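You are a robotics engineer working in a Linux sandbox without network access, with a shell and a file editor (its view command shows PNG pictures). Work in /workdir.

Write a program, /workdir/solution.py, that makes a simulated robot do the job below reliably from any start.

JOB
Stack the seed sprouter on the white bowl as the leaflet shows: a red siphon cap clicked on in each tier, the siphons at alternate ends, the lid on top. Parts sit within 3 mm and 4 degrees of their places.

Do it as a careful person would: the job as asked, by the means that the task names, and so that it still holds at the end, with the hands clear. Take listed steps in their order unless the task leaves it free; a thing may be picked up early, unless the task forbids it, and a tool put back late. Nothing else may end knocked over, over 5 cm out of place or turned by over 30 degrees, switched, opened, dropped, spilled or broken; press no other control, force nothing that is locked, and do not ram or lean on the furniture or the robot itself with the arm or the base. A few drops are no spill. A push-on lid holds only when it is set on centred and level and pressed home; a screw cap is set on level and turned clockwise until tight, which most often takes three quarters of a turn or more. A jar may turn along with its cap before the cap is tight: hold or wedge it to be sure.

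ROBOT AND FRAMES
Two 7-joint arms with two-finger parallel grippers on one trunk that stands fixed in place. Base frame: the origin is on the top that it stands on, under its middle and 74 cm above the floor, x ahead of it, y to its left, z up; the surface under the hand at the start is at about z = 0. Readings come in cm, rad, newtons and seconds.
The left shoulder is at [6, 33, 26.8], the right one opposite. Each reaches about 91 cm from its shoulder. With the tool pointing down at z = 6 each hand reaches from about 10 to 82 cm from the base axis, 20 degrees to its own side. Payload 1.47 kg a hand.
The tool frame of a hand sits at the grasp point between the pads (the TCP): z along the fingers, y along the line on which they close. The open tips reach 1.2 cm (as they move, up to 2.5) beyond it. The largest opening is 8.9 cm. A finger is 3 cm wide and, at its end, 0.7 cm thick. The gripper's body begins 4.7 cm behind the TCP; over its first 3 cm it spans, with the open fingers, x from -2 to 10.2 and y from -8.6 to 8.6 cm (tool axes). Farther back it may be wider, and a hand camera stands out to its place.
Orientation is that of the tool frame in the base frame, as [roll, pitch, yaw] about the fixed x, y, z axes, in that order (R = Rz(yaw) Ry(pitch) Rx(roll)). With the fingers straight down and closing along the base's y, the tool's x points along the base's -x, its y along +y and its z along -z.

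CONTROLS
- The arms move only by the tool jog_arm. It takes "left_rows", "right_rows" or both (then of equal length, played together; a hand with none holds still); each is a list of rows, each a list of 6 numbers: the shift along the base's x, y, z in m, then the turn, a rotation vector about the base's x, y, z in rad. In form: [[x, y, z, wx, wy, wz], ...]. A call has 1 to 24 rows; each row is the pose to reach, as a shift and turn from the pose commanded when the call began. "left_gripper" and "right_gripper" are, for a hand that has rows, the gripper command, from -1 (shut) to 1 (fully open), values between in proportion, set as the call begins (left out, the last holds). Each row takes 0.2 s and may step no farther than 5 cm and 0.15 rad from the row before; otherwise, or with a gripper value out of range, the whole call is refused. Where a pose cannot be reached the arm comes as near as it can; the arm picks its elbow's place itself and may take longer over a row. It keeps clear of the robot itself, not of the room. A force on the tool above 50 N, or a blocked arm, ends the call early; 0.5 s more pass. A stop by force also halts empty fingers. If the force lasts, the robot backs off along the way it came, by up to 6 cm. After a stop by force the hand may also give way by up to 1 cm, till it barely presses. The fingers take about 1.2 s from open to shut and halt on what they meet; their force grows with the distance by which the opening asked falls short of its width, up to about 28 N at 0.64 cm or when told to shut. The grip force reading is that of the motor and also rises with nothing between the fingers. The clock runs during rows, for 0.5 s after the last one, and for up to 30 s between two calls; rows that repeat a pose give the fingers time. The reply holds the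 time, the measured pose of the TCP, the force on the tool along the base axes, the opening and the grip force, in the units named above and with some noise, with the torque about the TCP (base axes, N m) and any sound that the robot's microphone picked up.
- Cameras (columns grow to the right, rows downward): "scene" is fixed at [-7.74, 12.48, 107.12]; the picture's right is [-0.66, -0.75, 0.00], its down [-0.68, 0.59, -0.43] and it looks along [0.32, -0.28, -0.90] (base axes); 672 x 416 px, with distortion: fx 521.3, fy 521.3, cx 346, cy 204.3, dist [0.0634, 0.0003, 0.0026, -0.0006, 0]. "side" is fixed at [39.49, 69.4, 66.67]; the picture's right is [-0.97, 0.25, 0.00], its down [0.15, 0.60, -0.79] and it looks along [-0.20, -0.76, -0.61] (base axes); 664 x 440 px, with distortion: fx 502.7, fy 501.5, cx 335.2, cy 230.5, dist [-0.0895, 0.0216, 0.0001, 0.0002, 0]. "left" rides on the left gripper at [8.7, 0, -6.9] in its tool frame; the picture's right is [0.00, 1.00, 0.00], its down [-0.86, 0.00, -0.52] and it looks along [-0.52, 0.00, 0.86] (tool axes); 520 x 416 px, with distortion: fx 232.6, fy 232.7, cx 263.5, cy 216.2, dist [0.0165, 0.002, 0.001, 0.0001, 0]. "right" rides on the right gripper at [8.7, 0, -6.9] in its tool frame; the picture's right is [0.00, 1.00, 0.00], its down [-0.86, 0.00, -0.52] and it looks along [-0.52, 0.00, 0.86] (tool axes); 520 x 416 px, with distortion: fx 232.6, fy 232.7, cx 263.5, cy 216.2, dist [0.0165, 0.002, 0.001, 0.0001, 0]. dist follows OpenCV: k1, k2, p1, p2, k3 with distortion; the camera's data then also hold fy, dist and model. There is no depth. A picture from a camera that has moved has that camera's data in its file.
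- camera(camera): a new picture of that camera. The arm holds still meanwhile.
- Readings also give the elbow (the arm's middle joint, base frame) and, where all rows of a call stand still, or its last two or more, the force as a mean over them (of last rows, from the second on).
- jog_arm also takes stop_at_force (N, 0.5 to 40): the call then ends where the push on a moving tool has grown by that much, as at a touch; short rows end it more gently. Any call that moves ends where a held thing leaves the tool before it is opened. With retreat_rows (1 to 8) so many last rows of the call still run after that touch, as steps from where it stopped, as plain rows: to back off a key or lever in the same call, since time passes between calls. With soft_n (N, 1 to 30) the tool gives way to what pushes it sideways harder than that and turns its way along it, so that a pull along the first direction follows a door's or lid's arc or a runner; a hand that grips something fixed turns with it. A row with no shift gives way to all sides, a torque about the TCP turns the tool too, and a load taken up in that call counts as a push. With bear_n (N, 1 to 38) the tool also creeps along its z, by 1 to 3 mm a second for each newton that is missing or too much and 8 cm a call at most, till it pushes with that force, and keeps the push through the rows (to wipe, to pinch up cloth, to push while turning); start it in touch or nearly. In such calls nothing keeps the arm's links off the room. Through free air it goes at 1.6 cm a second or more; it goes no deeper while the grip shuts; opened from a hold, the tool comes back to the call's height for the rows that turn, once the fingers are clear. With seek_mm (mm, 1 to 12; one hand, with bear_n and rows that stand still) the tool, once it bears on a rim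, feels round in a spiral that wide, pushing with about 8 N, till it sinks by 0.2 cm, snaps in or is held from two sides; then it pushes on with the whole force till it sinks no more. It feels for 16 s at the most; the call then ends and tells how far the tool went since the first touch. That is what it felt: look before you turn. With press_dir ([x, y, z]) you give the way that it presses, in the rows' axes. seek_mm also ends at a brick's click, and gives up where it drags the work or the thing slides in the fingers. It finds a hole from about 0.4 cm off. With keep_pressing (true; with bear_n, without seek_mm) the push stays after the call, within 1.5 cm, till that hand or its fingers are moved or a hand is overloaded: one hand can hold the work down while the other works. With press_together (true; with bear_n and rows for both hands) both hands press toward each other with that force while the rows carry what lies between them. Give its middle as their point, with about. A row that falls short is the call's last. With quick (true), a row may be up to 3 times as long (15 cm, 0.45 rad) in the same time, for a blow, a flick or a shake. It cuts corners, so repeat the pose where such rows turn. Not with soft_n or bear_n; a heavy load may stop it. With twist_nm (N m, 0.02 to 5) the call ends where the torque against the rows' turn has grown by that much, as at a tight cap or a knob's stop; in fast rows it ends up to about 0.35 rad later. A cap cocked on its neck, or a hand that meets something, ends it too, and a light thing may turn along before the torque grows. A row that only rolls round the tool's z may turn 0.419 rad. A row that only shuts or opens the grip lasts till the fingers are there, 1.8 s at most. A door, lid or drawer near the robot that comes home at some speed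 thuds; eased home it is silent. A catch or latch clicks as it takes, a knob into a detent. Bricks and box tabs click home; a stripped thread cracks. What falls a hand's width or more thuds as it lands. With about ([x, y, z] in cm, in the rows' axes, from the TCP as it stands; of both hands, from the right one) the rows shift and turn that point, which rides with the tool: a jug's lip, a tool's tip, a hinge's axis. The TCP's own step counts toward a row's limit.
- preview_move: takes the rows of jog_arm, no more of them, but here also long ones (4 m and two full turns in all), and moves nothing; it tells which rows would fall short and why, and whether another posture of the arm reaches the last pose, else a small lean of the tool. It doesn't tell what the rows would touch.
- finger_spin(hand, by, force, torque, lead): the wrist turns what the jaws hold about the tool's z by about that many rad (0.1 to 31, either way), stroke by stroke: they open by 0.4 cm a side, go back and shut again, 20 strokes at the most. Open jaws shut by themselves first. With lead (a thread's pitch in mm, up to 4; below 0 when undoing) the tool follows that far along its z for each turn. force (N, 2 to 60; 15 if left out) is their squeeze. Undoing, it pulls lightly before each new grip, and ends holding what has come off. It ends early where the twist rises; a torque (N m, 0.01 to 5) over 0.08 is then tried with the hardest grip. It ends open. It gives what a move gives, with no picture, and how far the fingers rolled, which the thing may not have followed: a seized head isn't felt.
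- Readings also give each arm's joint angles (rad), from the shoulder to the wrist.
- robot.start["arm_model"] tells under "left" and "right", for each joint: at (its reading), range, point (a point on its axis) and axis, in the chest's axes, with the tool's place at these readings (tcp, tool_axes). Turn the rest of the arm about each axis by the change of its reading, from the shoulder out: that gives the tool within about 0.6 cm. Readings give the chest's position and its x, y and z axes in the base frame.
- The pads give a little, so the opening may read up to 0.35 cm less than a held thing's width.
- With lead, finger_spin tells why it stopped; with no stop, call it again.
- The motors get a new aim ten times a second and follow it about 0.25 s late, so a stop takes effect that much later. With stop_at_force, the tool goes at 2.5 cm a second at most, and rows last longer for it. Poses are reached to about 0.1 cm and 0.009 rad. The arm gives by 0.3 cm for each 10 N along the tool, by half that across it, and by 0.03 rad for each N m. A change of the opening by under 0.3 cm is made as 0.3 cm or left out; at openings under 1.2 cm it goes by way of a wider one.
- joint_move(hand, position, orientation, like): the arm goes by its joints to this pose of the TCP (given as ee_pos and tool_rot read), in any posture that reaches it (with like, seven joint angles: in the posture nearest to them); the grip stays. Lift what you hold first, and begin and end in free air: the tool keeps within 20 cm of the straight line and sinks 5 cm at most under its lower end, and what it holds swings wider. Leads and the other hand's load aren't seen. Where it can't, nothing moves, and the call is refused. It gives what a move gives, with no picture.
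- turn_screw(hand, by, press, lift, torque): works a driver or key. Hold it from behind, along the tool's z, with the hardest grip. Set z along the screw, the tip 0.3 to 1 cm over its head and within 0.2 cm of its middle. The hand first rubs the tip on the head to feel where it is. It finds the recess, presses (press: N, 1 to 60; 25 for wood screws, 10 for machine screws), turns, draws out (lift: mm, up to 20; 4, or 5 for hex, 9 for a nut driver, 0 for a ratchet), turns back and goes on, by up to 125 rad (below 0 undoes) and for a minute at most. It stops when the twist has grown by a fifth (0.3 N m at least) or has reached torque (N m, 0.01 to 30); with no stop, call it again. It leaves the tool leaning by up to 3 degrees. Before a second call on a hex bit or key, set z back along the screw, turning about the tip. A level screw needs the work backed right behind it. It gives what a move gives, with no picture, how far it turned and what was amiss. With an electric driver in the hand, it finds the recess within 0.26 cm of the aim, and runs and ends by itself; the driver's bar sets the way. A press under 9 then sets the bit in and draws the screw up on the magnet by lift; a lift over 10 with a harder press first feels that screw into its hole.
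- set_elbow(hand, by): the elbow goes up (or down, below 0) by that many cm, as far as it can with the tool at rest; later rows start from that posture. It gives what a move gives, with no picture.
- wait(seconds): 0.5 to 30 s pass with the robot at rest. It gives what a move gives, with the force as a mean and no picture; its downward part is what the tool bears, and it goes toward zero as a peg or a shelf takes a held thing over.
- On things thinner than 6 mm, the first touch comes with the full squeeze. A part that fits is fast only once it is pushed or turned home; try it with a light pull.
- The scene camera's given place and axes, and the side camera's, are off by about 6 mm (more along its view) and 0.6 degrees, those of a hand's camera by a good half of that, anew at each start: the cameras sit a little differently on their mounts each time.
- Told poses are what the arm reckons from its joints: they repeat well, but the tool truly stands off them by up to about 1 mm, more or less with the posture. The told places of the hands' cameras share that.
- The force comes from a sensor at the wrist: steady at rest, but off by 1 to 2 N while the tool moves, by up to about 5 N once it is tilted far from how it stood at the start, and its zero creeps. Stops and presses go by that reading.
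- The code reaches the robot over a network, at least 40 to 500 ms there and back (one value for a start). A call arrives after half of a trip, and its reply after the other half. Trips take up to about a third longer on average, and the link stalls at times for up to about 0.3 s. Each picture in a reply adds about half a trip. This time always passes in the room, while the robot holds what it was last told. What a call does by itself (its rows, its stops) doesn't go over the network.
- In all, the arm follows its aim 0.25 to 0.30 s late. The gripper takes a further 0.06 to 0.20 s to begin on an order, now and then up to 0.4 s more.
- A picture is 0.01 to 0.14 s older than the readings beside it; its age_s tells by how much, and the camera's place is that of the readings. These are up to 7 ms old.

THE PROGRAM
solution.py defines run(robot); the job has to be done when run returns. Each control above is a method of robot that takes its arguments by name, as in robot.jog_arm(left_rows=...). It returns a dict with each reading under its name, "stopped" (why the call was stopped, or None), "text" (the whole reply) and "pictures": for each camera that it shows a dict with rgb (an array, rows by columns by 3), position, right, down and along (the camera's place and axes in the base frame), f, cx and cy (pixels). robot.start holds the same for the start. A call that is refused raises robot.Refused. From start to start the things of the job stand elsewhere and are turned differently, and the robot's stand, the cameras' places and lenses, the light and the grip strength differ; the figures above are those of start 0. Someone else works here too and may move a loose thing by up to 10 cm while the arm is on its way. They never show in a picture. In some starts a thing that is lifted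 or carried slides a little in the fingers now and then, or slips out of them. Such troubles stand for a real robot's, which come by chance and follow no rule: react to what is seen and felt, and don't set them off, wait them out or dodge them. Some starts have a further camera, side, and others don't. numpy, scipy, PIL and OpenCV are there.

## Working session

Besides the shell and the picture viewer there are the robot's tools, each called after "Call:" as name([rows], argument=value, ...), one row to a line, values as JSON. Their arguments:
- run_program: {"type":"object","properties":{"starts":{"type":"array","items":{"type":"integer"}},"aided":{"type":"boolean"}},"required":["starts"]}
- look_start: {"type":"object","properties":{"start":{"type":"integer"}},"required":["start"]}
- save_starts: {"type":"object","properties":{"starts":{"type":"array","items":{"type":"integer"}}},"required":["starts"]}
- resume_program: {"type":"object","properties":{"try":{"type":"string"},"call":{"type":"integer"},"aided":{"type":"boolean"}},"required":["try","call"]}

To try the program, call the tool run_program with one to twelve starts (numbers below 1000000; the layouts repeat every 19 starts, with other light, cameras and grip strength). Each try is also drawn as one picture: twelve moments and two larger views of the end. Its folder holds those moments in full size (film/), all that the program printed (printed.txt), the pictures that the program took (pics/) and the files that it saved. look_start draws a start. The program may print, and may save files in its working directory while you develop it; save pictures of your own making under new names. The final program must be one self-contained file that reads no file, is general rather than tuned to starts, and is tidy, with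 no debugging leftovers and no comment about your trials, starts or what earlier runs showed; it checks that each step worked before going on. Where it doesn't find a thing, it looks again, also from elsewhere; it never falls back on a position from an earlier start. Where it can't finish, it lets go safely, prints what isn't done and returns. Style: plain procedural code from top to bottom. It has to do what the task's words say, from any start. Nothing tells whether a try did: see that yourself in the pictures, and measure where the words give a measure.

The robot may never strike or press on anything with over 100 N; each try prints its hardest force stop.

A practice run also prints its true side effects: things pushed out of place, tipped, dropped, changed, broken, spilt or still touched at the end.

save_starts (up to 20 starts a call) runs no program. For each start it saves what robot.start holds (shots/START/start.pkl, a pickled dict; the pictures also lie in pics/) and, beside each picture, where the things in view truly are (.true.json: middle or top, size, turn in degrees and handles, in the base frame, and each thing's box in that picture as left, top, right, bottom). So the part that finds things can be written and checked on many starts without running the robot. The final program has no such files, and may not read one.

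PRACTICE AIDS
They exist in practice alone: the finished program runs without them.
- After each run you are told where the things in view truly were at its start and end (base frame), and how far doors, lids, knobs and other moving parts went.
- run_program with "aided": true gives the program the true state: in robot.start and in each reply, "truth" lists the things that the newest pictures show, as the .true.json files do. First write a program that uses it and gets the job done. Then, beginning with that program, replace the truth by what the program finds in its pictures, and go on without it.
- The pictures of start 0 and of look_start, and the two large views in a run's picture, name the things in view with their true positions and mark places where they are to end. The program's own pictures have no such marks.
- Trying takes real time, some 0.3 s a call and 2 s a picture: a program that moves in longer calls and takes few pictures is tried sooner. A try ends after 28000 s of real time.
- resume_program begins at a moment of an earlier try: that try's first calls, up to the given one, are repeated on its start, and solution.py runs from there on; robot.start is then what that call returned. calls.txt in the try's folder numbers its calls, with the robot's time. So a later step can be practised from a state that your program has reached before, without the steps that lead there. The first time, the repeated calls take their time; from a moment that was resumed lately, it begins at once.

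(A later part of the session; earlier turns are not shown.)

```bash
cd /workdir && cat src/a_head.py src/b_motion.py
```

```text
"""Stack the seed sprouter on its bowl in the leaflet's order: tier, cap, tier, cap, tier, cap, lid.

Lengths are in cm, forces in N.  A thing is a dict with its kind, its place p and its axes R.
The origin of a bowl or tier is the middle of its rim, with x toward the (first) siphon; that of
the lid is the middle of its upper face; that of a cap is its middle, with z toward its shut end.
"""
import cv2
import numpy as np
from scipy.ndimage import gaussian_filter1d, map_coordinates
from scipy.optimize import least_squares
from scipy.spatial.distance import cdist
from scipy.spatial.transform import Rotation

# ---------------------------------------------------------------- the parts

HALF_LENGTH, HALF_WIDTH, CORNER = 7.5, 5.0, 1.6
WALL = 0.28
BOWL_HEIGHT = 4.8
TIER_RISE = 3.4             # from rim to rim in the stack
FOOT = 0.6                  # how far a tier or the lid reaches into the rim below it
LID_PLATE = 0.3
KNOB_RADIUS, KNOB_HEIGHT = 1.1, 2.0
CAP_RADIUS, CAP_HALF = 0.85, 1.1
SPIGOT = np.array([4.85, 0.0, -3.2])     # the cap's seat in a tier
BOARD = 0.9
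LEAFLET_HALF, LEAFLET_SLOPE, LEAFLET_HEIGHT = 21.0, 13.5, 26.5
LEAFLET_DEPTH = 19.3        # with its stand, which reaches nearly to the back wall
SHELF_DEPTH, SHELF_HEIGHT = 22.5, 72.0      # on that wall, with room to spare; its brackets slope down to the wall
COLOUR = {"bowl": "white", "tier": "green", "lid": "white", "cap": "red"}
# How far a standing thing's place (cm) and turn (rad) may be off a rough sighting.
STANDING = {"bowl": (3, 3, 0.05, 1e-3, 1e-3, 0.2), "tier": (3, 3, 0.5, 0.01, 0.01, 0.2), "lid": (3, 3, 0.7, 0.1, 0.1, 0.2)}
# The same for a held thing, along and about the tool's axes.
SLIDE = {"tier": (0.4, 0.05, 0.3, 0.01, 0.06, 0.005), "lid": (0.3, 0.1, 0.2, 0.005, 0.05, 0.05),
         "cap": (0.15, 0.04, 0.15, 0.001, 0.001, 0.001)}
OPEN_GAP = {"tier": 2.5, "lid": 4.2, "cap": 3.2}
HELD_GAP = {"tier": (0.12, 0.6), "lid": (1.5, 2.7), "cap": (1.3, 2.95)}
# Where to aim, off the measured seat, as long as a part does not go in.
NUDGES = ((0, 0), (0, 0), (0.14, 0.12), (-0.14, -0.12), (0.14, -0.12), (-0.14, 0.12))
DEPTH = {"bowl": BOWL_HEIGHT, "tier": TIER_RISE + FOOT, "lid": LID_PLATE + FOOT}

# ---------------------------------------------------------------- the robot

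HANDS = ("right", "left")
MIRROR = {"left": -1.0, "right": 1.0}
SHOULDER = {"left": np.array([6.0, 33.0, 26.8]), "right": np.array([6.0, -33.0, 26.8])}
LINKS = np.array([[0, 0, 0], [0, 0, 0], [0, 0, 29.3], [5.25, 0, 0], [-7.75, 0, 34.25], [0, 0, 0], [-7.6, 0, 9.7]])
JOINT_MIN = np.array([-3.05, -1.4, -1.6, 0.45, -2.1, 0.0, -3.05])
JOINT_MAX = np.array([3.05, 2.05, 1.6, 3.159, 2.1, 3.10, 3.05])
JOINT_SPARE = np.array([0.25, 0.35, 0.25, 0.14, 0.2, 0.15, 0.25])
SELF_ROOM = 3.6             # the robot keeps this far from its own links
# Balls that fill the right arm (the left one mirrors it): link, place in the link's frame, radius.
ARM_BALLS = np.array([
    (0, 0, 0, -28.8, 5.0), (0, 0, 0, -22, 4.8), (0, 0, 0, -17, 4.6), (0, 0, 0, -12, 4.6), (0, 0, 0, -6, 4.8),
    (0, 0, 0, 0, 5), (1, 0, 7.5, 0, 5), (1, 0, 7.5, 6, 4.6), (1, 0, 7.5, 12, 5), (1, 0, 0, 12, 5),
    (1, 0, 0, 18, 4.6), (2, 2, 0, -6, 5), (2, 2.5, 0.5, -1, 7.5), (3, 0, -7.5, 0, 4.8), (3, -7.75, -7.5, 7.75, 4.8),
    (3, -7.75, 0, 8, 4.8), (3, -7.75, 0, 14, 4.2), (4, 0, 0, -15, 4.2), (4, 0, -3, -10, 3.6), (4, 0, -7, -5, 3.4),
    (4, 0, -7, 0, 4), (5, 0, 0, 0, 4.2), (5, 0, 3, 0, 4), (5, -7.6, 0, -3, 4.6), (5, -7.6, 0, 4, 4.2)])
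# The post between the arms, as balls in the base frame.
POST_BALLS = np.array([(0, 0, 0, 6), (5, 0, 9, 4.5), (0, 0, 9, 4.5), (-7, 0, 9, 4.5)]
                      + [(-0.255 * (z - 10), 0, z, 3) for z in range(14, 75, 4)])
CAMERA_PLACE = np.array([8.66, 0.0, -6.88])         # in the tool frame
CAMERA_SLANT = 31.1
CAMERA_ALONG = np.array([-np.sin(np.radians(CAMERA_SLANT)), 0.0, np.cos(np.radians(CAMERA_SLANT))])
CAMERA_DOWN = np.cross(CAMERA_ALONG, [0.0, 1.0, 0.0])
MOUNT_DOUBT = np.array([0.25, 0.25, 0.5, 0.005, 0.005, 0.005])
ARM_DOUBT = 0.04            # how far the tool may stand off its told place
LOOKOUT = np.array([0.0, -0.95, 0.0, 2.42, 0.2, 1.42, 0.0])
PARKED = np.array([0.0, -0.7, 0.0, 1.7, 0.0, 2.0, 0.0])
BLUR = 0.25                 # pixels
WIDE = 8.9
PAD_HALF = 1.5
LEANS = (-40, -30, -15, 0, 15, 30, 45, 50, 60)      # of the tool, in degrees, at which it can work on the table
DETOUR = 15.0               # the cost of a grip with which a thing has to be set down and taken again
SAFE_HEIGHT = 5.6           # over all that lies loose on the table
UP = np.array([0.0, 0.0, 1.0])

# What the program knows: the newest readings, the cameras' corrections and the things on the table.
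state = {}


def turn(axis, degrees):
    return Rotation.from_euler(axis, degrees, degrees=True).as_matrix()


def unit(v):
    return v / np.maximum(np.linalg.norm(v, axis=-1, keepdims=True), 1e-9)


def heading_of(v):
    return np.degrees(np.arctan2(v[1], v[0]))


def yaw_of(R):
    return heading_of(R[:, 0])


def tilt_of(R):
    return np.degrees(np.arccos(np.clip(R[2, 2], -1, 1)))


def angle_between(A, B):
    return np.degrees(Rotation.from_matrix(A @ B.T).magnitude())


def wrap(degrees):
    return (degrees + 180) % 360 - 180


def thing(kind, p, R):
    return {"kind": kind, "p": np.array(p, float), "R": np.array(R, float)}


def tool_axes(yaw, lean=0.0):
    """Fingers down, camera toward yaw; a lean above 0 raises the camera's side."""
    return turn("z", yaw) @ turn("y", -lean) @ np.diag([1.0, -1.0, -1.0])


def tip_reach(gap):
    """How far the finger tips stand beyond the TCP at this opening."""
    return np.sqrt(5.5 ** 2 - (gap / 2 - 0.9) ** 2) - 3.0


def other(hand):
    return "left" if hand == "right" else "right"


# ---------------------------------------------------------------- kinematics

def forward(hand, q):
    """For many sets of joint angles: TCP, tool axes, and each link's origin and axes."""
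    q = np.atleast_2d(q)
    R = np.tile(np.eye(3), (len(q), 1, 1))
    p = np.tile(SHOULDER[hand], (len(q), 1))
    origins, frames = [], []
    for i in range(7):
        p = p + R @ LINKS[i]
        angle = q[:, i:i + 1] * (1.0 if i % 2 else MIRROR[hand])
        c, s = np.cos(angle), np.sin(angle)
        x, y, z = R[:, :, 0], R[:, :, 1], R[:, :, 2]
        R = np.stack([c * x - s * z, y, s * x + c * z] if i % 2 else [c * x + s * y, c * y - s * x, z], -1)
        origins.append(p)
        frames.append(R)
    return p + 15.0 * R[:, :, 2], R * [-1, -1, 1], np.stack(origins, 1), np.stack(frames, 1)


def inverse(hand, p, R, q, rounds):
    """Joint angles near q that reach the poses p, R, and which of them do."""
    q = np.array(q, float)
    miss = np.ones(len(q))
    for _ in range(rounds):
        todo = np.flatnonzero(miss > 5e-4)
        if not len(todo):
            break
        tcp, tool, origins, frames = forward(hand, q[todo])
        axes = np.where((np.arange(7) % 2 == 1)[:, None], frames[..., 1], MIRROR[hand] * frames[..., 2])
        error = np.hstack([(p[todo] - tcp) / 25, Rotation.from_matrix(R[todo] @ tool.transpose(0, 2, 1)).as_rotvec()])
        J = np.concatenate([np.cross(axes, tcp[:, None] - origins) / 25, axes], 2)
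        step = (J @ np.linalg.solve(J.transpose(0, 2, 1) @ J + 1e-3 * np.eye(6), error[..., None]))[..., 0]
        q[todo] += step * np.minimum(1, 0.5 / (np.abs(step).max(1, keepdims=True) + 1e-9))
        miss[todo] = np.abs(error).max(1)
    return q, miss < 2e-3


def first_guesses(hand, p, R):
    """Postures to begin the search from: the elbow up or to a side."""
    w = p - 24.7 * R[:, :, 2] - SHOULDER[hand]
    heading = np.arctan2(w[:, 1], w[:, 0])
    pitch = np.arctan2(R[:, 0, 2] * np.cos(heading) + R[:, 1, 2] * np.sin(heading), R[:, 2, 2]) % (2 * np.pi)
    guesses = []
    for swivel, roll in ((0, 0), (0.6, 0), (-0.6, 0), (0.7, 1.2), (-0.7, -1.2)):
        out = np.maximum(np.hypot(w[:, 0], w[:, 1]) - 7 * np.cos(roll), 5)
        d = np.clip(np.hypot(out, w[:, 2]), 16, 63)
        q2 = 1.394 - np.arctan2(w[:, 2], out) - np.arccos((29.77 ** 2 + d * d - 35.12 ** 2) / (2 * 29.77 * d))
        q4 = 3.542 - np.arccos((29.77 ** 2 + 35.12 ** 2 - d * d) / (2 * 29.77 * 35.12))
        zero = np.zeros(len(p))
        q = np.stack([MIRROR[hand] * heading - swivel, q2, zero + swivel, q4, zero + roll, pitch - q2 - q4, zero], 1)
        rest = forward(hand, q)[1].transpose(0, 2, 1) @ R
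        q[:, 6] = MIRROR[hand] * np.arctan2(rest[:, 1, 0] - rest[:, 0, 1], rest[:, 0, 0] + rest[:, 1, 1])
        guesses.append(q)
    return np.stack(guesses, 1)


# ---------------------------------------------------------------- keeping clear

def hand_balls(gap):
    """Balls that fill a hand, in the tool frame: place, radius, and the room that each is to keep."""
    tip = tip_reach(gap)
    balls = [(0, 0, -16.5, 4.4, 0.8), (9.3, 0, -8.3, 2.0, 0.5), (6, 0, -10.7, 1.2, 0.5)]
    for s in (-1, 1):
        balls += [(0, 2 * s, -8, 3.3, 0.6), (0, 1.3 * s, -12, 3.7, 0.6), (1.5, 3.6 * s, -6, 1.6, 0.5),
                  (-1.2, 3.6 * s, -6, 1.6, 0.5), (-4.5, 0.8 * s, -9.4, 1.9, 0.4),
                  (0, s * (4 + 0.37 * gap), -4.9, 1.4, 0.4), (0, s * (gap / 2 + 1.3), tip - 4.4, 1.3, 0.3)]
        balls += [(x, s * (gap / 2 + 0.35), tip - 0.35, 0.36, 0.1) for x in (-1.15, -0.4, 0.4, 1.15)]
        balls += [(x, s * (gap / 2 + 0.65), tip - z, 0.66, 0.1) for x in (-0.9, 0, 0.9) for z in (1.7, 2.9)]
    return np.array(balls)


def outline(inset=0.0, per_side=0):
    """Points round the rounded rectangle of bowl, tiers and lid."""
    points = []
    for k, (sx, sy) in enumerate(((1, 1), (-1, 1), (-1, -1), (1, -1))):
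        angles = (k + np.linspace(0, 1, 7)) * np.pi / 2
        arc = (CORNER - inset) * np.stack([np.cos(angles), np.sin(angles)], 1)
        points.append(arc + [sx * (HALF_LENGTH - CORNER), sy * (HALF_WIDTH - CORNER)])
    for k in range(4):
        points[k] = np.vstack([points[k], np.linspace(points[k][-1], points[(k + 1) % 4][0], per_side + 2)[1:-1]])
    return np.vstack(points)


def load_balls(load):
    """Balls round a held thing, whose pose is given in the tool frame."""
    if load["kind"] == "cap":
        return np.array([[*load["p"], 1.0, 0.0]])
    ring = outline(0.5, 4)[::2]
    heights = {-0.5, 0.5 - DEPTH[load["kind"]]}
    points = np.vstack([np.c_[ring, np.full(len(ring), z)] for z in heights]) @ load["R"].T + load["p"]
    return np.c_[points, np.full(len(points), 0.5), np.full(len(points), 0.3)]


def robot_balls(hand, q, gap, load=None):
    """Centres of the balls of an arm, its hand and its load; their radii, room and link numbers."""
    tcp, tool, origins, frames = forward(hand, q)
    links = ARM_BALLS[:, 0].astype(int)
    local = ARM_BALLS[:, 1:4] * [1, MIRROR[hand], 1]
    arm = origins[:, links] + np.einsum("nkij,kj->nki", frames[:, links], local)
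    end = hand_balls(gap) if load is None else np.vstack([hand_balls(gap), load_balls(load)])
    centres = np.concatenate([arm, tcp[:, None] + end[:, :3] @ tool.transpose(0, 2, 1)], 1)
    return (centres, np.r_[ARM_BALLS[:, 4], end[:, 3]], np.r_[np.full(len(links), 1.0), end[:, 4]],
            np.r_[links, np.full(len(end), 7)])


def prism_distance(across, z, bottom, top):
    along = np.maximum(z - top, bottom - z)
    return np.hypot(np.maximum(across, 0), np.maximum(along, 0)) + np.minimum(np.maximum(across, along), 0)


def across_outline(points):
    """Signed distance from the rounded rectangle, as seen from above."""
    a, b = np.abs(points[..., 0]) - HALF_LENGTH + CORNER, np.abs(points[..., 1]) - HALF_WIDTH + CORNER
    return np.hypot(np.maximum(a, 0), np.maximum(b, 0)) + np.minimum(np.maximum(a, b), 0) - CORNER


def distance_to(item, points):
    """Signed distance of points from a thing."""
    v = (points - item["p"]) @ item["R"]
    x, y, z = v[..., 0], v[..., 1], v[..., 2]
    if item["kind"] == "cap":
        return prism_distance(np.hypot(x, y) - CAP_RADIUS, z, -CAP_HALF, CAP_HALF)
    if item["kind"] == "leaflet":
        ramp = (z * LEAFLET_SLOPE - x * LEAFLET_HEIGHT) / np.hypot(LEAFLET_SLOPE, LEAFLET_HEIGHT)
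        return np.maximum(np.maximum(ramp, z - LEAFLET_HEIGHT), np.abs(y) - LEAFLET_HALF) - 1.5
    across = across_outline(v)
    if item["kind"] == "lid":
        knob = prism_distance(np.hypot(x, y) - KNOB_RADIUS, z, 0, KNOB_HEIGHT)
        return np.minimum(prism_distance(across, z, -DEPTH["lid"], 0), knob)
    bottom = -DEPTH[item["kind"]]
    walls = prism_distance(np.abs(across + WALL / 2) - WALL / 2, z, bottom, 0)
    return np.minimum(walls, prism_distance(across, z, bottom, bottom + 0.6))


def stack_parts():
    """The bowl and what has been stacked on it."""
    bowl = state["bowl"]
    if bowl is None:
        return []
    return [bowl] + [tier_seat(level) for level in range(state["level"])]


def tier_seat(level):
    """Where the tier of this level belongs: the siphons lie at alternate ends."""
    bowl = state["bowl"]
    return thing("tier", bowl["p"] + UP * TIER_RISE * (level + 1), bowl["R"] @ turn("z", 180 * level))


def obstacles(spare=()):
    items = stack_parts() + state["tiers"] + state["caps"] + [state["lid"], state["leaflet"]]
    return [item for item in items if item is not None and not any(item is s for s in spare)]


def ball_gaps(centres, radii, balls):
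    gaps = cdist(centres.reshape(-1, 3), balls[:, :3]) - balls[:, 3]
    return gaps.min(1).reshape(centres.shape[:2]) - radii


def clearance(hand, q, gap, load=None, spare=(), floor=-0.5, partner=PARKED):
    """The least room to spare of each posture; below 0 it comes too near something."""
    centres, radii, room, links = robot_balls(hand, q, gap, load)
    moving = links >= 1
    C, r = centres[:, moving], radii[moving] + room[moving]
    ground = np.maximum(np.where(room[moving] > 0.35, BOARD, -1.0), floor)
    front = state["front"] - C[..., 0]
    shelf = np.maximum(front - SHELF_DEPTH, 0.9 * (SHELF_HEIGHT - C[..., 2]) + 0.4 * (front - SHELF_DEPTH))
    spaces = [space - r for space in (C[..., 2] - ground, C[..., 1] - state["side"], front, shelf)]
    spaces += [distance_to(item, C) - r for item in obstacles(spare)]
    rest, rest_radii = robot_balls(other(hand), partner, WIDE)[:2]
    spaces.append(ball_gaps(C, radii[moving] + SELF_ROOM, np.vstack([POST_BALLS, np.c_[rest[0], rest_radii]])))
    least = np.min(spaces, axis=(0, 2))
    for near, far, margin in ((links <= 1, links >= 4, SELF_ROOM), ((links == 2) | (links == 3), links >= 5, 0.5),
                              (links == 4, links == 7, 0.5)):
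        gaps = np.linalg.norm(centres[:, near, None] - centres[:, None, far], axis=3)
        least = np.minimum(least, (gaps - radii[near, None] - radii[far]).min((1, 2)) - margin)
    return least


def best_postures(hand, routes, gap, load, spare, floor):
    """Routes are lists of tool poses that lie a short straight move apart.

    Gives the cost of each route (inf: not to be done) and the posture at its last pose.
    """
    places = np.array([[p for p, _ in route] for route in routes])
    axes = np.array([[R for _, R in route] for route in routes])
    q = first_guesses(hand, places[:, 0], axes[:, 0])
    owner = np.repeat(np.arange(len(routes)), q.shape[1])
    q = q.reshape(-1, 7)
    cost = np.zeros(len(q))
    for k in range(places.shape[1]):
        q, good = inverse(hand, places[owner, k], axes[owner, k], q, 12 if k else 25)
        if k == 0:
            q = np.where(np.arange(7) % 2 == 0, (q + np.pi) % (2 * np.pi) - np.pi, q)
        good &= ((q > JOINT_MIN + JOINT_SPARE) & (q < JOINT_MAX - JOINT_SPARE)).all(1)
        good &= np.linalg.norm((forward(hand, q)[2][:, 5] - SHOULDER[hand])[:, :2], axis=1) > 9
        q, owner, cost = q[good], owner[good], cost[good]
        if not len(q):
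            break
        room = clearance(hand, q, gap, load, spare, floor)
        awkward = (0.6 * np.abs(q[:, 2]) + 0.4 * np.abs(q[:, 4]) + 3 * np.maximum(0.35 - np.abs(q[:, 5]), 0)
                   + np.maximum(np.abs(q) - [1.6, 9, 9, 2.9, 9, 9, 2.3], 0) @ [4, 0, 0, 3, 0, 0, 1])
        cost += (awkward + 1.5 * np.maximum(1 - room, 0)) / places.shape[1]
        q, owner, cost = q[room > 0], owner[room > 0], cost[room > 0]
    cost += (0.15 if state["load"][hand] is None else 0.5) * np.abs(q - joints(hand)).max(1, initial=0)
    for posture in state["unreached"][hand]:
        cost += 3.0 * (np.abs(q - posture).max(1, initial=0) < 0.25)
    costs, postures = np.full(len(routes), np.inf), np.zeros((len(routes), 7))
    for i in np.argsort(-cost):
        costs[owner[i]], postures[owner[i]] = cost[i], q[i]
    return costs, postures


def choose(hand, options, gap, load=None, spare=(), floor=-0.5):
    """The cheapest of these options (each has a cost and a route) that the hand can do, with its posture, or None."""
    options = sorted(options, key=lambda option: option["cost"])
    best = None
    for k in range(0, len(options), 24):
        batch = options[k:k + 24]
        if best and batch[0]["cost"] + 0.4 > best["cost"]:
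            break
        costs, postures = best_postures(hand, [option["route"] for option in batch], gap, load, spare, floor)
        for option, cost, posture in zip(batch, costs + [option["cost"] for option in batch], postures):
            if cost < (best["cost"] if best else np.inf):
                best = {**option, "cost": cost, "hand": hand, "posture": posture}
    return best


def cheapest(plans):
    return min((plan for plan in plans if plan), key=lambda plan: plan["cost"], default=None)


def lowest(p, R, gap, load=None):
    """The height of the lowest point of a hand and its load."""
    balls = hand_balls(gap) if load is None else np.vstack([hand_balls(gap), load_balls(load)])
    return (p[2] + balls[:, :3] @ R[2] - balls[:, 3] - balls[:, 4]).min()


def hover_over(p, R, gap, load=None, least=3.0):
    """The pose straight over this one from which the hand may travel."""
    return p + UP * max(least, SAFE_HEIGHT + 0.8 - lowest(p, R, gap, load)), R


def line_between(a, b):
    return np.linspace(a, b, int(np.abs(b - a)[:6].max() / 0.06 + np.abs(b - a)[6] / 0.15) + 3)


def simple_paths(hand, start, goal):
    """Paths to try first: straight, round a corner (some joints move first, or last), or with the hand higher."""
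    paths = [[goal]]
    for first in ([1], [1, 3, 5], [0, 2, 4, 6], [0, 2, 3, 4, 5, 6]):
        via = np.where(np.isin(np.arange(7), first), goal, start)
        if forward(hand, via)[1][0, 2, 2] < -0.75:
            paths.append([via, goal])
    tcp, tool = forward(hand, np.array([start, goal]))[:2]
    for rise in (4, 8, 14):
        (a, b), good = inverse(hand, tcp + UP * rise, tool, np.array([start, goal]), 20)
        if good.all() and (np.array([a, b]) > JOINT_MIN).all() and (np.array([a, b]) < JOINT_MAX).all():
            paths += [[a, goal], [b, goal], [a, b, goal]]
    return paths


def arched_paths(hand, start, goal):
    """Paths on which the tool goes in a flat arch, over or round what is in its way."""
    tcp = forward(hand, np.array([start, goal]))[0]
    bulges = np.array([(x, 0, z) for x in (0, -7, -14, 7) for z in (1.5, 4, 7, 11, 16)])
    paths = []
    for count in (1, 2, 3, 5):
        share = np.arange(1, count + 1)[:, None] / (count + 1)
        line = np.tile(start + share * (goal - start), (len(bulges), 1))
        places = tcp[0] + share * (tcp[1] - tcp[0]) + bulges[:, None] * np.minimum(1.5 * np.sin(np.pi * share), 1)
        vias, good = inverse(hand, places.reshape(-1, 3), forward(hand, line)[1], line, 20)
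        good &= ((vias > JOINT_MIN + JOINT_SPARE) & (vias < JOINT_MAX - JOINT_SPARE)).all(1)
        paths += [[*path, goal] for path in vias.reshape(-1, count, 7)[good.reshape(-1, count).all(1)]]
    return paths


def loftiness(hand, postures):
    """How high and how long a path carries a thing."""
    return sum((forward(hand, np.linspace(a, b, 7))[0][:, 2] ** 2).mean() * (1 + np.abs(b - a).max())
               for a, b in zip(postures, postures[1:]))


def find_path(hand, goal, gap, load):
    """Postures to pass through on the way to goal, or None.  A load is carried by a short, low way."""
    start, partner = joints(hand), joints(other(hand))
    least = min(0.0, clearance(hand, np.array([start, goal]), gap, load, (), SAFE_HEIGHT, partner).min() - 0.05)

    def free(a, b):
        line = line_between(a, b)
        ends = np.minimum(np.arange(len(line)), np.arange(len(line))[::-1])
        return (clearance(hand, line, gap, load, (), SAFE_HEIGHT, partner) > least + np.minimum(0.1 * ends, 0.4)).all()

    paths = simple_paths(hand, start, goal)
    if load is not None:
        paths = sorted(paths + arched_paths(hand, start, goal), key=lambda path: loftiness(hand, [start] + path))
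    for path in paths:
        if all(free(a, b) for a, b in zip([start] + path, path)):
            return path
    # Else grow random branches from both ends till they meet.
    tool = forward(hand, np.array([start, goal]))[1]
    random = np.random.default_rng(1)
    trees = [[[start]], [[goal]]]
    for k in range(400):
        grow, meet = trees[k % 2], trees[1 - k % 2]
        base = grow[random.integers(len(grow))]
        via = base[-1] + random.uniform(0, 0.6) * (meet[0][0] - base[-1]) + random.normal(0, 0.35, 7)
        via = np.clip(via, JOINT_MIN + JOINT_SPARE, JOINT_MAX - JOINT_SPARE)
        _, axes, origins, _ = forward(hand, via)
        if origins[0, :, 2].max() < 78 and axes[0, 2, 2] < max(-0.75, *tool[:, 2, 2]) and free(base[-1], via):
            grow.append(base + [via])
            near = min(meet, key=lambda branch: np.abs(branch[-1] - via).sum() + len(branch))
            if free(via, near[-1]):
                path = grow[-1] + near[::-1]
                return (path[::-1] if k % 2 else path)[1:]
    return None


# ---------------------------------------------------------------- moving

def call(control, **arguments):
    """Use a control; keep its readings and what was heard."""
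    reply = getattr(state["robot"], control)(**arguments)
    state["read"].update(reply)
    state["heard"] += str(reply.get("heard", ""))
    return reply


def joints(hand):
    return np.array(state["read"][hand + "_joint angles"], float)


def opening(hand):
    return state["read"][hand + "_finger_gap"]


def force(hand):
    return np.array(state["read"][hand + "_contact_force"], float)


def pose(hand):
    read = state["read"]
    return np.array(read[hand + "_ee_pos"], float), Rotation.from_euler("xyz", read[hand + "_tool_rot"]).as_matrix()


def set_gap(hand, gap):
    command = float(np.clip(2 * gap / WIDE - 1, -1, 1))
    for _ in range(2):
        if gap == 0 or abs(opening(hand) - gap) > 0.3:
            call("jog_arm", **{hand + "_rows": [[0.0] * 6], hand + "_gripper": command})
        if gap == 0 and state["read"][hand + "_grasp_force"] > 10:
            break


def jog(hand, p, R=None, pace=2.5, **options):
    """A straight move to a pose, at pace cm a row; tells why it stopped, if it did."""
    p0, R0 = pose(hand)
    shift = (p - p0) / 100
    rotation = np.zeros(3) if R is None else Rotation.from_matrix(R @ R0.T).as_rotvec()
    count = int(np.clip(np.ceil(max(np.linalg.norm(p - p0) / pace, np.linalg.norm(rotation) / 0.1)), 1, 24))
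    rows = [(np.r_[shift, rotation] * (k + 1) / count).tolist() for k in range(count)]
    return call("jog_arm", **{hand + "_rows": rows}, **options)["stopped"]


def settle(hand, p, R):
    """Go to a near pose as exactly as the arm can."""
    for _ in range(3):
        now, axes = pose(hand)
        if np.linalg.norm(now - p) < 0.04 and angle_between(axes, R) < 0.3:
            break
        if jog(hand, p, R, pace=1.5):
            return False
    return np.linalg.norm(pose(hand)[0] - p) < 0.3


def lower(hand, p, R, touch=3.5):
    """Go down to a pose, the last of it slowly, and stop at a touch; gives how far short the hand stays."""
    stopped = None
    if pose(hand)[0][2] - p[2] > 1.7:
        stopped = jog(hand, p + UP * 1.2, R, pace=0.35, stop_at_force=touch + 1)
    if not stopped:
        stopped = jog(hand, p, R, pace=0.12, stop_at_force=touch)
    log("   lowered", pose(hand)[0] - p, force(hand), bool(stopped))
    return pose(hand)[0][2] - p[2]


def rise(hand, by, pace=1.5):
    return jog(hand, pose(hand)[0] + UP * by, pace=pace)


def come_clear(hand):
    """Go straight up till the hand and its load are clear of all things."""
    for _ in range(3):
        gap, load = opening(hand), state["load"][hand]
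        missing = SAFE_HEIGHT + 0.2 - lowest(*pose(hand), gap, load)
        if missing < 0 and min((distance_to(item, pose(hand)[0]) for item in stack_parts()), default=9) > 3.2:
            break
        rise(hand, max(missing + 0.5, 2.5))


def joint_line(hand, line):
    """Go along a line of postures.  In a long move the arm may swing its elbow, so those by the wall are kept short."""
    tcp, tool = forward(hand, line)[:2]
    centres, radii = robot_balls(hand, line, WIDE)[:2]
    straight = np.linalg.norm(tcp - np.linspace(tcp[0], tcp[-1], len(tcp)), axis=1).max() < 10
    straight &= min(tcp[0, 2], tcp[-1, 2]) - tcp[:, 2].min() < 3
    short = len(line) <= 8
    if short or (straight and (centres[..., 1] - radii).min() > state["side"] + 6):
        try:
            return not call("joint_move", hand=hand, position=tcp[-1].tolist(), like=line[-1].tolist(),
                            orientation=Rotation.from_matrix(tool[-1]).as_euler("xyz").tolist())["stopped"]
        except state["robot"].Refused:
            log("REFUSED", hand, joints(hand), line[-1])
            if short:
                return not jog(hand, tcp[-1], tool[-1], pace=1.5) and np.linalg.norm(pose(hand)[0] - tcp[-1]) < 0.6
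    half = len(line) // 2
    return joint_line(hand, line[:half + 1]) and joint_line(hand, line[half:])


def go_to(hand, goal):
    """Take the hand, and what it holds, to a posture through free air."""
    if np.abs(joints(hand) - goal).max() < 0.03:
        return True
    come_clear(hand)
    path = find_path(hand, goal, opening(hand), state["load"][hand])
    log("NO PATH", hand, joints(hand), goal) if path is None else None
    done = path is not None and all(joint_line(hand, line_between(joints(hand), q)) for q in path)
    log("OFF POSTURE", hand, goal, joints(hand)) if done and np.abs(joints(hand) - goal).max() > 0.3 else None
    return done


def travel(plan):
    """Park the other arm and go to a plan's posture."""
    idle = other(plan["hand"])
    if np.abs(joints(idle) - PARKED).max() > 0.2 and not (go_to(idle, LOOKOUT) and go_to(idle, PARKED)):
        return False
    if go_to(plan["hand"], plan["posture"]):
        return True
    state["unreached"][plan["hand"]].append(plan["posture"])
    return False
```

```bash
cd /workdir && cat src/c_vision.py
```

```text
# ---------------------------------------------------------------- pictures

def placed(item, points):
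    return points @ item["R"].T + item["p"]


def moved(item, change, frame=None):
    """The thing shifted and turned in its own frame, or in another one."""
    origin, axes = frame or (item["p"], item["R"])
    rotation = Rotation.from_rotvec(axes @ change[3:]).as_matrix()
    return {**item, "p": origin + axes @ change[:3] + rotation @ (item["p"] - origin), "R": rotation @ item["R"]}


def held(hand):
    """What a hand holds, in the base frame."""
    p, R = pose(hand)
    load = state["load"][hand]
    return thing(load["kind"], p + R @ load["p"], R @ load["R"])


def in_tool(p, R, item):
    return thing(item["kind"], (item["p"] - p) @ R, R.T @ item["R"])


def corners(kind):
    """Points whose hull is the thing; for all but a cap, the first ring of them is the rim."""
    if kind == "cap":
        angles = np.linspace(0, 2 * np.pi, 32, endpoint=False)
        rings = ((CAP_RADIUS, -CAP_HALF), (CAP_RADIUS, CAP_HALF - 0.12), (CAP_RADIUS - 0.12, CAP_HALF))
        return np.vstack([np.c_[r * np.cos(angles), r * np.sin(angles), np.full(32, z)] for r, z in rings])
    if kind == "leaflet":
        side = ((-1, 0), (LEAFLET_DEPTH, 0), (LEAFLET_SLOPE + 2, LEAFLET_HEIGHT), (LEAFLET_SLOPE - 0.5, LEAFLET_HEIGHT))
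        return np.array([(x, s * (LEAFLET_HALF + 1), z) for x, z in side for s in (-1, 1)])
    rings = ((0, 0), (0, FOOT - DEPTH[kind]), (WALL, -DEPTH[kind]))
    return np.vstack([np.c_[outline(inset), np.full(len(outline()), z)] for inset, z in rings])


def in_camera(view, points):
    camera = moved(view["told"], state["mount"][view["name"]])
    return (points - camera["p"]) @ camera["R"]


def eye(view):
    return moved(view["told"], state["mount"][view["name"]])["p"]


def project(view, points):
    v = in_camera(view, points)
    x, y = np.clip(np.moveaxis(v[..., :2] / np.maximum(v[..., 2:], 0.05), -1, 0), -30, 30)
    k1, k2, p1, p2, k3 = view["dist"]
    r2 = np.minimum(x * x + y * y, 2.5)
    gain = 1 + r2 * (k1 + r2 * (k2 + r2 * k3))
    bent = [x * gain + 2 * p1 * x * y + p2 * (r2 + 2 * x * x), y * gain + p1 * (r2 + 2 * y * y) + 2 * p2 * x * y]
    return np.stack(bent, -1) * view["focal"] + view["centre"]


def ray(view, pixel):
    K = np.array([[view["focal"][0], 0, view["centre"][0]], [0, view["focal"][1], view["centre"][1]], [0, 0, 1]])
    flat = cv2.undistortPoints(np.array([[pixel]], float), K, view["dist"])[0, 0]
    return unit(moved(view["told"], state["mount"][view["name"]])["R"] @ np.r_[flat, 1])


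def sample(image, pixels):
    return map_coordinates(image, [pixels[..., 1], pixels[..., 0]], order=1, output=np.float32)


def cover(view, mask, points):
    """Blank out what lies behind the hull of these points."""
    ahead = points[in_camera(view, points)[:, 2] > 0.5]
    if len(ahead) >= 3:
        cv2.fillConvexPoly(mask, cv2.convexHull(project(view, ahead).round().astype(np.int32)), 0)


def past_hand(view, hand):
    """1 where the camera's own hand is not in the way."""
    mask = np.zeros(view["shape"], np.float32)
    mask[3:-3, 3:-3] = 1
    p, R = pose(hand)
    inner, tip = opening(hand) / 2, tip_reach(opening(hand))
    finger = ((-0.05, tip + 0.12), (0.8, tip + 0.12), (1.55, tip - 2), (1.7, tip - 4), (-0.05, -4.7))
    link = ((1.9, tip - 4.0), (4.6 - inner / 4, -4.7), (0, -4.7))
    for part in (finger, link):
        for side in (-1, 1):
            cover(view, mask, np.array([(x, side * (inner + y), z) for x in (-1.6, 1.6) for y, z in part]) @ R.T + p)
    cover(view, mask, np.array([(x, y, z) for x in (-3.0, 3.2) for y in (-6, 6) for z in (-4.55, -7)]) @ R.T + p)
    return mask


def past_robot(view, hand):
    """1 where no part of the robot is in the way."""
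    mask = view["near"].copy()
    star = unit(np.array([v for v in np.ndindex(3, 3, 3) if v != (1, 1, 1)]) - 1.0)
    for centre, radius in zip(POST_BALLS[:, :3], POST_BALLS[:, 3]):
        cover(view, mask, centre + radius * star)
    for arm in HANDS:
        centres, radii, _, links = robot_balls(arm, joints(arm), opening(arm))
        for centre, radius, link in zip(centres[0], radii, links):
            if arm != hand or link <= 2:
                cover(view, mask, centre + (radius + 0.5) * star)
    return mask


def take_picture(name):
    """A picture with maps of how green, white and red it is when set against the table's wood."""
    call("wait", seconds=0.5)
    return read_picture(name, call("camera", camera=name)["pictures"][name])


def read_picture(name, shot):
    p, R = pose(name)
    told = thing("camera", p + R @ CAMERA_PLACE, R @ np.c_[[0, 1, 0], CAMERA_DOWN, CAMERA_ALONG])
    view = {"name": name, "told": told, "shape": shot["rgb"].shape[:2],
            "focal": np.array([shot["f"], shot.get("fy", shot["f"])]), "centre": np.array([shot["cx"], shot["cy"]]),
            "dist": np.array(shot.get("dist", np.zeros(5)), float)}
    view["near"] = past_hand(view, name)
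    view["free"] = past_robot(view, name)
    rgb = cv2.GaussianBlur(np.asarray(shot["rgb"], np.float32), (0, 0), 0.7)
    if name not in state["wood"]:
        pixels = project(view, ground_grid(10, 60, -45, 50, 1.0, 0.0))
        colours = np.stack([sample(rgb[..., k], pixels) for k in range(3)], -1)[sample(view["free"], pixels) > 0.5]
        colours = (colours + 1) / (colours[:, :1] + 1)
        warm = colours[(colours[:, 1] < 0.97) & (colours[:, 1] > 0.55)]
        state["wood"][name] = np.median(warm[warm[:, 2] <= np.percentile(warm[:, 2], 75)], axis=0)
    r, g, b = np.moveaxis(rgb / state["wood"][name], -1, 0)
    plain = 0.68 * r + 0.32 * b
    view["bright"] = r
    view["blue"] = np.log((b + 6) / (r + 6))
    view["amount"] = {"green": g - plain, "white": b - r, "red": (r - g) / np.sqrt(r + g + 20)}
    green = np.clip((np.log((g + 6) / (plain + 6)) - 0.08) / 0.2, 0, 1)
    view["share"] = {"green": green, "white": np.clip((view["blue"] - 0.06) / 0.2, 0, 1) * (1 - green),
                     "red": np.clip((np.log((r + 6) / (g + 6)) - 0.1) / 0.4, 0, 1)}
    return view


def hide(view, items):
    """The same picture with these things blanked out."""
    mask = view["free"].copy()
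    for item in items:
        if item is not None:
            cover(view, mask, placed(item, corners(item["kind"]) * 1.04))
    return {**view, "free": mask}


def ground_grid(x0, x1, y0, y1, cell, z):
    y, x = np.meshgrid(np.arange(y0, y1, cell), np.arange(x0, x1, cell))
    return np.stack([x, y, np.full(x.shape, z)], -1)


def from_above(views, colour, grid):
    """How much of a colour the points of a grid show (0.5 where no picture has them), and which are seen."""
    total, weight = np.zeros((2,) + grid.shape[:-1], np.float32)
    for view in views:
        pixels = project(view, grid)
        steep = np.abs(unit(grid - eye(view))[..., 2]) ** 12 * (sample(view["free"], pixels) > 0.99)
        total += steep * sample(view["share"][colour], pixels)
        weight += steep
    return np.where(weight > 0, total / (weight + 1e-20), 0.5).astype(np.float32), weight > 0


# ---------------------------------------------------------------- fitting outlines

def hull_points(view, item, local):
    """Points of a thing evenly along the outline that these corners make in a picture, and the outline's normals."""
    v = in_camera(view, placed(item, local))
    flat = v[:, :2] / np.maximum(v[:, 2:], 0.5)
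    a = cv2.convexHull(flat.astype(np.float32), returnPoints=False)[:, 0]
    b = np.roll(a, -1)
    length = np.linalg.norm(flat[b] - flat[a], axis=1)
    ends = np.cumsum(length)
    along = np.linspace(0, ends[-1], 48 if item["kind"] == "cap" else 180, endpoint=False)
    k = np.searchsorted(ends, along, side="right")
    share = ((ends[k] - along) / length[k] / v[a[k], 2])[:, None]
    share /= share + ((along - ends[k] + length[k]) / length[k] / v[b[k], 2])[:, None]
    return local[b[k]] + share * (local[a[k]] - local[b[k]]), unit(flat[b[k]] - flat[a[k]])[:, ::-1] * [1, -1]


def contour(view, item, rim_only):
    """Where a thing's colour ends in a picture; a tier's glossy wall shows no green at a grazing angle."""
    local = corners(item["kind"])
    if item["kind"] == "cap":
        points, normals = hull_points(view, item, local)
        use = (points[:, 2] < 0.1 - CAP_HALF) | (not rim_only)
        return points[use], normals[use]
    rim, low = hull_points(view, item, local[:len(outline())]), hull_points(view, item, local)
    points, normals = np.vstack([rim[0], low[0]]), np.vstack([rim[1], low[1]])
    outward = unit(np.sign(points) * np.maximum(np.abs(points) - [HALF_LENGTH - CORNER, HALF_WIDTH - CORNER, 9], 0))
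    facing = (unit((eye(view) - item["p"]) @ item["R"] - points) * outward).sum(1)
    grazing, plain = (0.17, 0.32) if item["kind"] == "tier" else (0.0, -0.1)
    use = np.where(np.arange(len(points)) < len(rim[0]), facing < grazing,
                   (facing > plain) & (points[:, 2] < -1e-6) & (not rim_only))
    return points[use], normals[use]


def edge_points(view, item, reach, rim_only):
    """Where a thing's outline runs in a picture: its own points, their pixels and normals, and how many were sought."""
    points, normals = contour(view, item, rim_only)
    pixels = project(view, placed(item, points))
    use = (sample(view["free"], pixels + 3 * normals) > 0.99) & (sample(view["free"], pixels - 3 * normals) > 0.99)
    points, pixels, normals = points[use], pixels[use], normals[use]
    steps = np.arange(-reach - 4, reach + 4.1, 0.25)
    across = pixels[:, None] + steps[:, None] * normals[:, None]
    colour = COLOUR[item["kind"]]
    share = sample(view["share"][colour], across)
    profile = share if reach > 2 else sample(view["amount"][colour], across)
    fall = -gaussian_filter1d(profile, 3, axis=1, order=1)
    fall *= (sample(view["free"], across) > 0.99) * (1 - 0.4 * (steps / reach) ** 2 * (reach > 2))
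    best = fall[:, 16:-16].argmax(1) + 16
    rows = np.arange(len(best))
    before, peak, after = fall[rows, best - 1], fall[rows, best], fall[rows, best + 1]
    offset = steps[best] + 0.125 * np.clip((after - before) / np.maximum(2 * peak - before - after, 1e-6), -1, 1)
    good = (share[rows, best - 8] - share[rows, best + 12] > 0.25) & (peak >= np.maximum(before, after))
    return points[good], (pixels + offset[:, None] * normals)[good], normals[good], len(points)


def edge_errors(view, item, edges):
    points, pixels, normals, _ = edges
    return ((project(view, placed(item, points)) - pixels) * normals).sum(1)


def softened(errors, scale):
    """Errors far over the scale count less and less."""
    return np.sign(errors) * scale * np.sqrt(np.log1p((errors / scale) ** 2))


def fit(views, item, doubt, reaches=(12, 6, 3, 2, 2), rim_only=False, frame=None):
    """Lay a thing's outline on the pictures' edges; doubt tells how far each of its six freedoms may be off.

    The result also holds the share of the outline that was found, and how well that fixes its place.
    """
    doubt = np.array(doubt, float)
    blur = BLUR * (2.4 if item["kind"] == "cap" else 1)
    change = np.zeros(7)        # the seventh is how far blur and shade shift all edges outward

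    def errors(x):
        now = moved(item, x[:6] * doubt, frame)
        return np.concatenate([edge_errors(view, now, e) + blur * x[6] for view, e in zip(views, edges)])

    for reach in reaches:
        edges = [edge_points(view, moved(item, change[:6] * doubt, frame), reach, rim_only) for view in views]
        solution = least_squares(lambda x: np.r_[softened(errors(x), max(0.6, reach / 3)), x], change, max_nfev=25)
        change = solution.x
    left = np.abs(errors(change))
    J = solution.jac[:-7, :6][left < 1]
    spread = np.sqrt(np.diag(np.linalg.inv(J.T @ J + np.eye(6)))) * doubt
    return {**moved(item, change[:6] * doubt, frame), "found": (left < 1).sum() / max(sum(e[3] for e in edges), 8 if item["kind"] == "cap" else 20),
            "error": np.minimum(np.r_[left, np.abs(change)], 2).mean(), "spread": np.linalg.norm(spread[:3]), "edges": edges}


def best_change(view, item, changes, frame, rim_only):
    """Of these changes, the one that best lays a thing's outline on the edge of its colour."""
    points, normals = contour(view, item, rim_only)
    pixels = project(view, np.array([placed(moved(item, change, frame), points) for change in changes]))
    share, score = view["share"][COLOUR[item["kind"]]], 0.0
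    for width in (2, 4) if item["kind"] == "cap" else (3, 8):
        inner, outer = pixels - width * normals, pixels + width * normals
        score += (sample(share, inner) - sample(share, outer)) * sample(view["free"], inner) * sample(view["free"], outer)
    return changes[score.sum(1).argmax()]


def fit_mount(hand, bowl, sightings):
    """Correct a hand camera's told place from the bowl's rim in several pictures.

    Gives the bowl as it then stands, and whether all the pictures agree.
    """
    bowl = thing("bowl", [*bowl["p"][:2], BOWL_HEIGHT], turn("z", yaw_of(bowl["R"])))

    def errors(x):
        state["mount"][hand] = x[:6] * MOUNT_DOUBT
        now = moved(bowl, x[7:13] * STANDING["bowl"])
        return [edge_errors(view, {**now, "p": now["p"] + ARM_DOUBT * off}, edges) + BLUR * x[6]
                for (view, edges), off in zip(sightings, x[13:].reshape(-1, 3))]

    x = np.zeros(13 + 3 * len(sightings))
    for scale in (8.0, 0.8):
        x = least_squares(lambda x: np.r_[softened(np.concatenate(errors(x)), scale), x], x, max_nfev=30).x
    left = np.array([np.median(np.abs(e)) for e in errors(x)])
    log("   mount", hand, state["mount"][hand][:3], np.degrees(state["mount"][hand][3:]), "bias", BLUR * x[6], left, moved(bowl, x[7:13] * STANDING["bowl"])["p"], "arm", np.abs(x[13:]).max() * ARM_DOUBT)
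    return moved(bowl, x[7:13] * STANDING["bowl"]), left.max() < 0.7 and np.abs(x[13:]).max() < 6


# ---------------------------------------------------------------- finding things

def find_trays(views, kind, height, box, count):
    """The best places for a bowl, tier or lid within a box (x0, x1, y0, y1), each with its score."""
    cell = 0.4
    grid = ground_grid(box[0] - 10, box[1] + 10, box[2] - 10, box[3] + 10, cell, height - (1.5 if kind == "tier" else 0))
    image = from_above(views, COLOUR[kind], grid)[0]
    stamp = ground_grid(-10.4, 10.5, -10.4, 10.5, cell, 0.0)
    if kind == "tier":
        glare = from_above(views, "white", grid)[0]
        bonus = np.minimum(cv2.blur(image, (25, 25)) - 0.5, 0)
        image = np.maximum(image, np.minimum(image + glare, 0.7))
    else:
        green, seen = from_above(views, "green", grid + UP * (1.0 if kind == "lid" else -2.0))
        knob = np.minimum(cv2.dilate(cv2.blur(green * seen, (3, 3)), np.ones((7, 7))), 0.8)
        bonus = 0.6 * (knob - 0.8 if kind == "lid" else -knob)
    yaws = np.arange(0, 180, 6)
    scores = []
    for yaw in yaws:
        d = across_outline(stamp @ turn("z", yaw))
        inner, outer = (d < -0.2) & (d > -2.5), (d > 0.2) & (d < 1.6)
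        kernel = (inner / inner.sum() - 0.8 * outer / outer.sum()).astype(np.float32)
        scores.append(cv2.filter2D(image, -1, kernel) + bonus)
    scores = np.array(scores)[:, 25:-25, 25:-25]
    grid = grid[25:-25, 25:-25]
    found = []
    for _ in range(count):
        k, i, j = np.unravel_index(scores.argmax(), scores.shape)
        found.append({**thing(kind, [*grid[i, j, :2], height], turn("z", yaws[k])), "score": scores[k, i, j]})
        scores[:, across_outline((grid - found[-1]["p"]) @ found[-1]["R"]) < 3.5] = -1
    return found


def find_leaflet(views):
    """The leaflet is a long white sheet whose lower edge stands on the table, facing the robot."""
    grid = ground_grid(25, 80, -60, 70, 0.5, 0.0)
    image = from_above(views, "white", grid)[0]
    stamp = ground_grid(-10, 10.1, -26, 26.1, 0.5, 0.0)
    best = (-np.inf, None)
    for yaw in np.arange(-16, 17, 1.0):
        x, y, _ = np.moveaxis(stamp @ turn("z", yaw), -1, 0)
        inner = (x > 0) & (x < 2) & (np.abs(y) < LEAFLET_HALF)
        outer = (np.abs(x) < 2) & (np.abs(y) < LEAFLET_HALF + 3) & ~inner
        score = cv2.filter2D(image, -1, (inner / inner.sum() - outer / outer.sum()).astype(np.float32))
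        if score.max() > best[0]:
            best = (score.max(), thing("leaflet", grid.reshape(-1, 3)[score.argmax()], turn("z", yaw)))
    log("leaflet", best[0], best[1]["p"], yaw_of(best[1]["R"]))
    return best[1] if best[0] > 0.4 else None


def find_table_ends(views):
    """How far the wood runs to the right, where a wall stands, and to the left."""
    grid = ground_grid(12, 42, -90, 90, 1.0, 0.0)
    white, seen = from_above(views, "white", grid)
    wood = ((white < 0.25) & seen).mean(0) > 0.35
    return grid[0, wood, 1].min() + 1.5, grid[0, wood, 1].max()


def red_spots(view, height):
    """Cap-sized red spots: each with its place at this height, its pixel and its outline."""
    count, labels, stats, centres = cv2.connectedComponentsWithStats(
        ((view["share"]["red"] > 0.7) & (view["free"] > 0)).astype(np.uint8))
    spots = []
    for k in np.flatnonzero(stats[1:count, 4] >= 5) + 1:
        direction = ray(view, centres[k])
        p = eye(view) + direction * (height - eye(view)[2]) / min(direction[2], -0.1)
        area = stats[k, 4] * (in_camera(view, p)[2] / view["focal"][0]) ** 2
        if 0.5 < area < 16 and view["share"]["red"][labels == k].max() > 0.99:
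            hull = cv2.convexHull(np.argwhere(labels == k)[:, ::-1].astype(np.float32))[:, 0]
            spots.append({"p": p, "pixel": hull.min(0) / 2 + hull.max(0) / 2, "hull": hull, "area": area})
    return spots


def fit_cap(views, spots):
    """A cap from its spot in each of two or more pictures, with either end taken for the shut one."""
    across = [np.eye(3) - np.outer(d, d) for d in (ray(view, spot["pixel"]) for view, spot in zip(views, spots))]
    p = np.linalg.solve(sum(across), sum(M @ eye(view) for M, view in zip(across, views)))
    angles = np.linspace(0, 2 * np.pi, 16, endpoint=False)
    ways = np.array([np.cos(angles), np.sin(angles)])

    def misfit(cap):
        gaps = [(project(view, placed(cap, corners("cap"))) @ ways).max(0) - (spot["hull"] @ ways).max(0)
                for view, spot in zip(views, spots)]
        return sum(np.var(gap[:8] + gap[8:]) for gap in gaps)

    caps = []
    for tilts, lean_doubt in (((0,), 0.01), ((90,), 0.01), ((30, 60), 0.3)):
        guesses = [thing("cap", p, turn("z", yaw) @ turn("y", tilt)) for tilt in tilts for yaw in range(0, 360, 12)]
        guess = min(guesses, key=misfit)
        level = (p, turn("z", np.degrees(np.arctan2(-guess["R"][0, 1], guess["R"][1, 1]))))
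        cap = fit(views, guess, (1, 1, 1, 0.01, lean_doubt, 0.5), (4, 3, 2, 2), frame=level)
        leaning = 15 < tilt_of(cap["R"]) % 90 < 75
        if leaning or lean_doubt < 0.1:
            caps.append((cap["found"] - cap["error"] / 3 - 0.06 * leaning, cap))
    log("   cap fits", [(round(tilt_of(c["R"])), round(c["found"], 2), round(c["error"], 2)) for _, c in caps])
    cap = max(caps, key=lambda pair: pair[0])[1]
    tilt, heading = tilt_of(cap["R"]), heading_of(cap["R"][:, 2])
    return {**cap, "R": turn("z", heading) @ turn("y", tilt if 15 < tilt % 90 < 75 else 90 * round(tilt / 90))}


def hole_votes(view, cap):
    """Above 0 where the picture shows that the cap's z points to its shut end, below 0 for the reverse.

    The open end has a hole that is darker than the wall on either side of it.
    """
    sight = unit(eye(view) - cap["p"]) @ cap["R"]
    end, across = np.sign(sight[2]), unit(np.cross(UP, sight) + [1e-3, 0, 0])
    a, b = np.meshgrid([-0.66, 0.66, -0.25, -0.12, 0, 0.12, 0.25], np.linspace(-0.3, 0.3, 7))
    pixels = project(view, placed(cap, UP * end * CAP_HALF + a[..., None] * across + b[..., None] * np.cross(UP, across)))
    if sample(view["free"], pixels).min() < 0.99 or sample(view["share"]["red"], pixels[:, :2]).mean(0).min() < 0.3:
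        return 0.0
    bright = sample(view["bright"], pixels)
    ratio = np.percentile(bright[:, 2:], 20) / bright[:, :2].mean(0).min()
    log("   end", end, "facing", abs(sight[2]), "ratio", ratio) if abs(sight[2]) > 0.33 else None
    return end * np.clip((ratio - 0.87) / 0.12, -1, 1) * np.clip((abs(sight[2]) - 0.33) / 0.22, 0, 1)


def spigot_votes(view, tier):
    """Above 0 where the spigot is at the tier's +x end: it is round, and the ribs stop short of it."""
    marks = []
    for end in (1, -1):
        patch = ground_grid(4.0, 6.3, -3.2, 3.21, 0.08, -3.5) * [end, 1, 1]
        pixels = project(view, placed(tier, patch))
        if sample(view["free"], pixels).mean() < 0.95:
            return 0.0
        image = np.log(sample(view["bright"], pixels) + 10)
        side, strips = np.abs(patch[0, :, 1]), image.mean(0)
        ribs = np.abs(strips - gaussian_filter1d(strips, 3))[(side > 1.4) & (side < 3)].mean()
        marks.append(np.log((np.abs(image[4:] - image[:-4])[:, side < 1.0].mean() + 1e-3) / (ribs + 1e-3)))
    log("   spigot", marks[0] - marks[1])
    return marks[0] - marks[1]


def dot_votes(view, bowl):
    """Above 0 where the picture shows that the bowl's blue dot is on its -y wall, below 0 for the reverse."""
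    angles = np.linspace(0, 2 * np.pi, 12, endpoint=False)
    for side in (-1, 1):
        middle = np.array([0.0, side * HALF_WIDTH, -BOWL_HEIGHT / 2])
        disc = middle + 0.55 * np.c_[np.cos(angles), np.zeros(12), np.sin(angles)]
        pixels = project(view, placed(bowl, np.array([disc, disc + [2.3, 0, 0], disc - [2.3, 0, 0]])))
        facing = unit(eye(view) - placed(bowl, middle)) @ bowl["R"][:, 1] * side
        if facing > 0.25 and sample(view["free"], pixels).min() > 0.99:
            blue = sample(view["blue"], pixels).mean(1)
            log("   dot side", side, "facing", facing, blue[0] - blue[1:].mean())
            return -side * np.clip((blue[0] - blue[1:].mean() - 0.12) / 0.1, -1, 1)
    return 0.0
```

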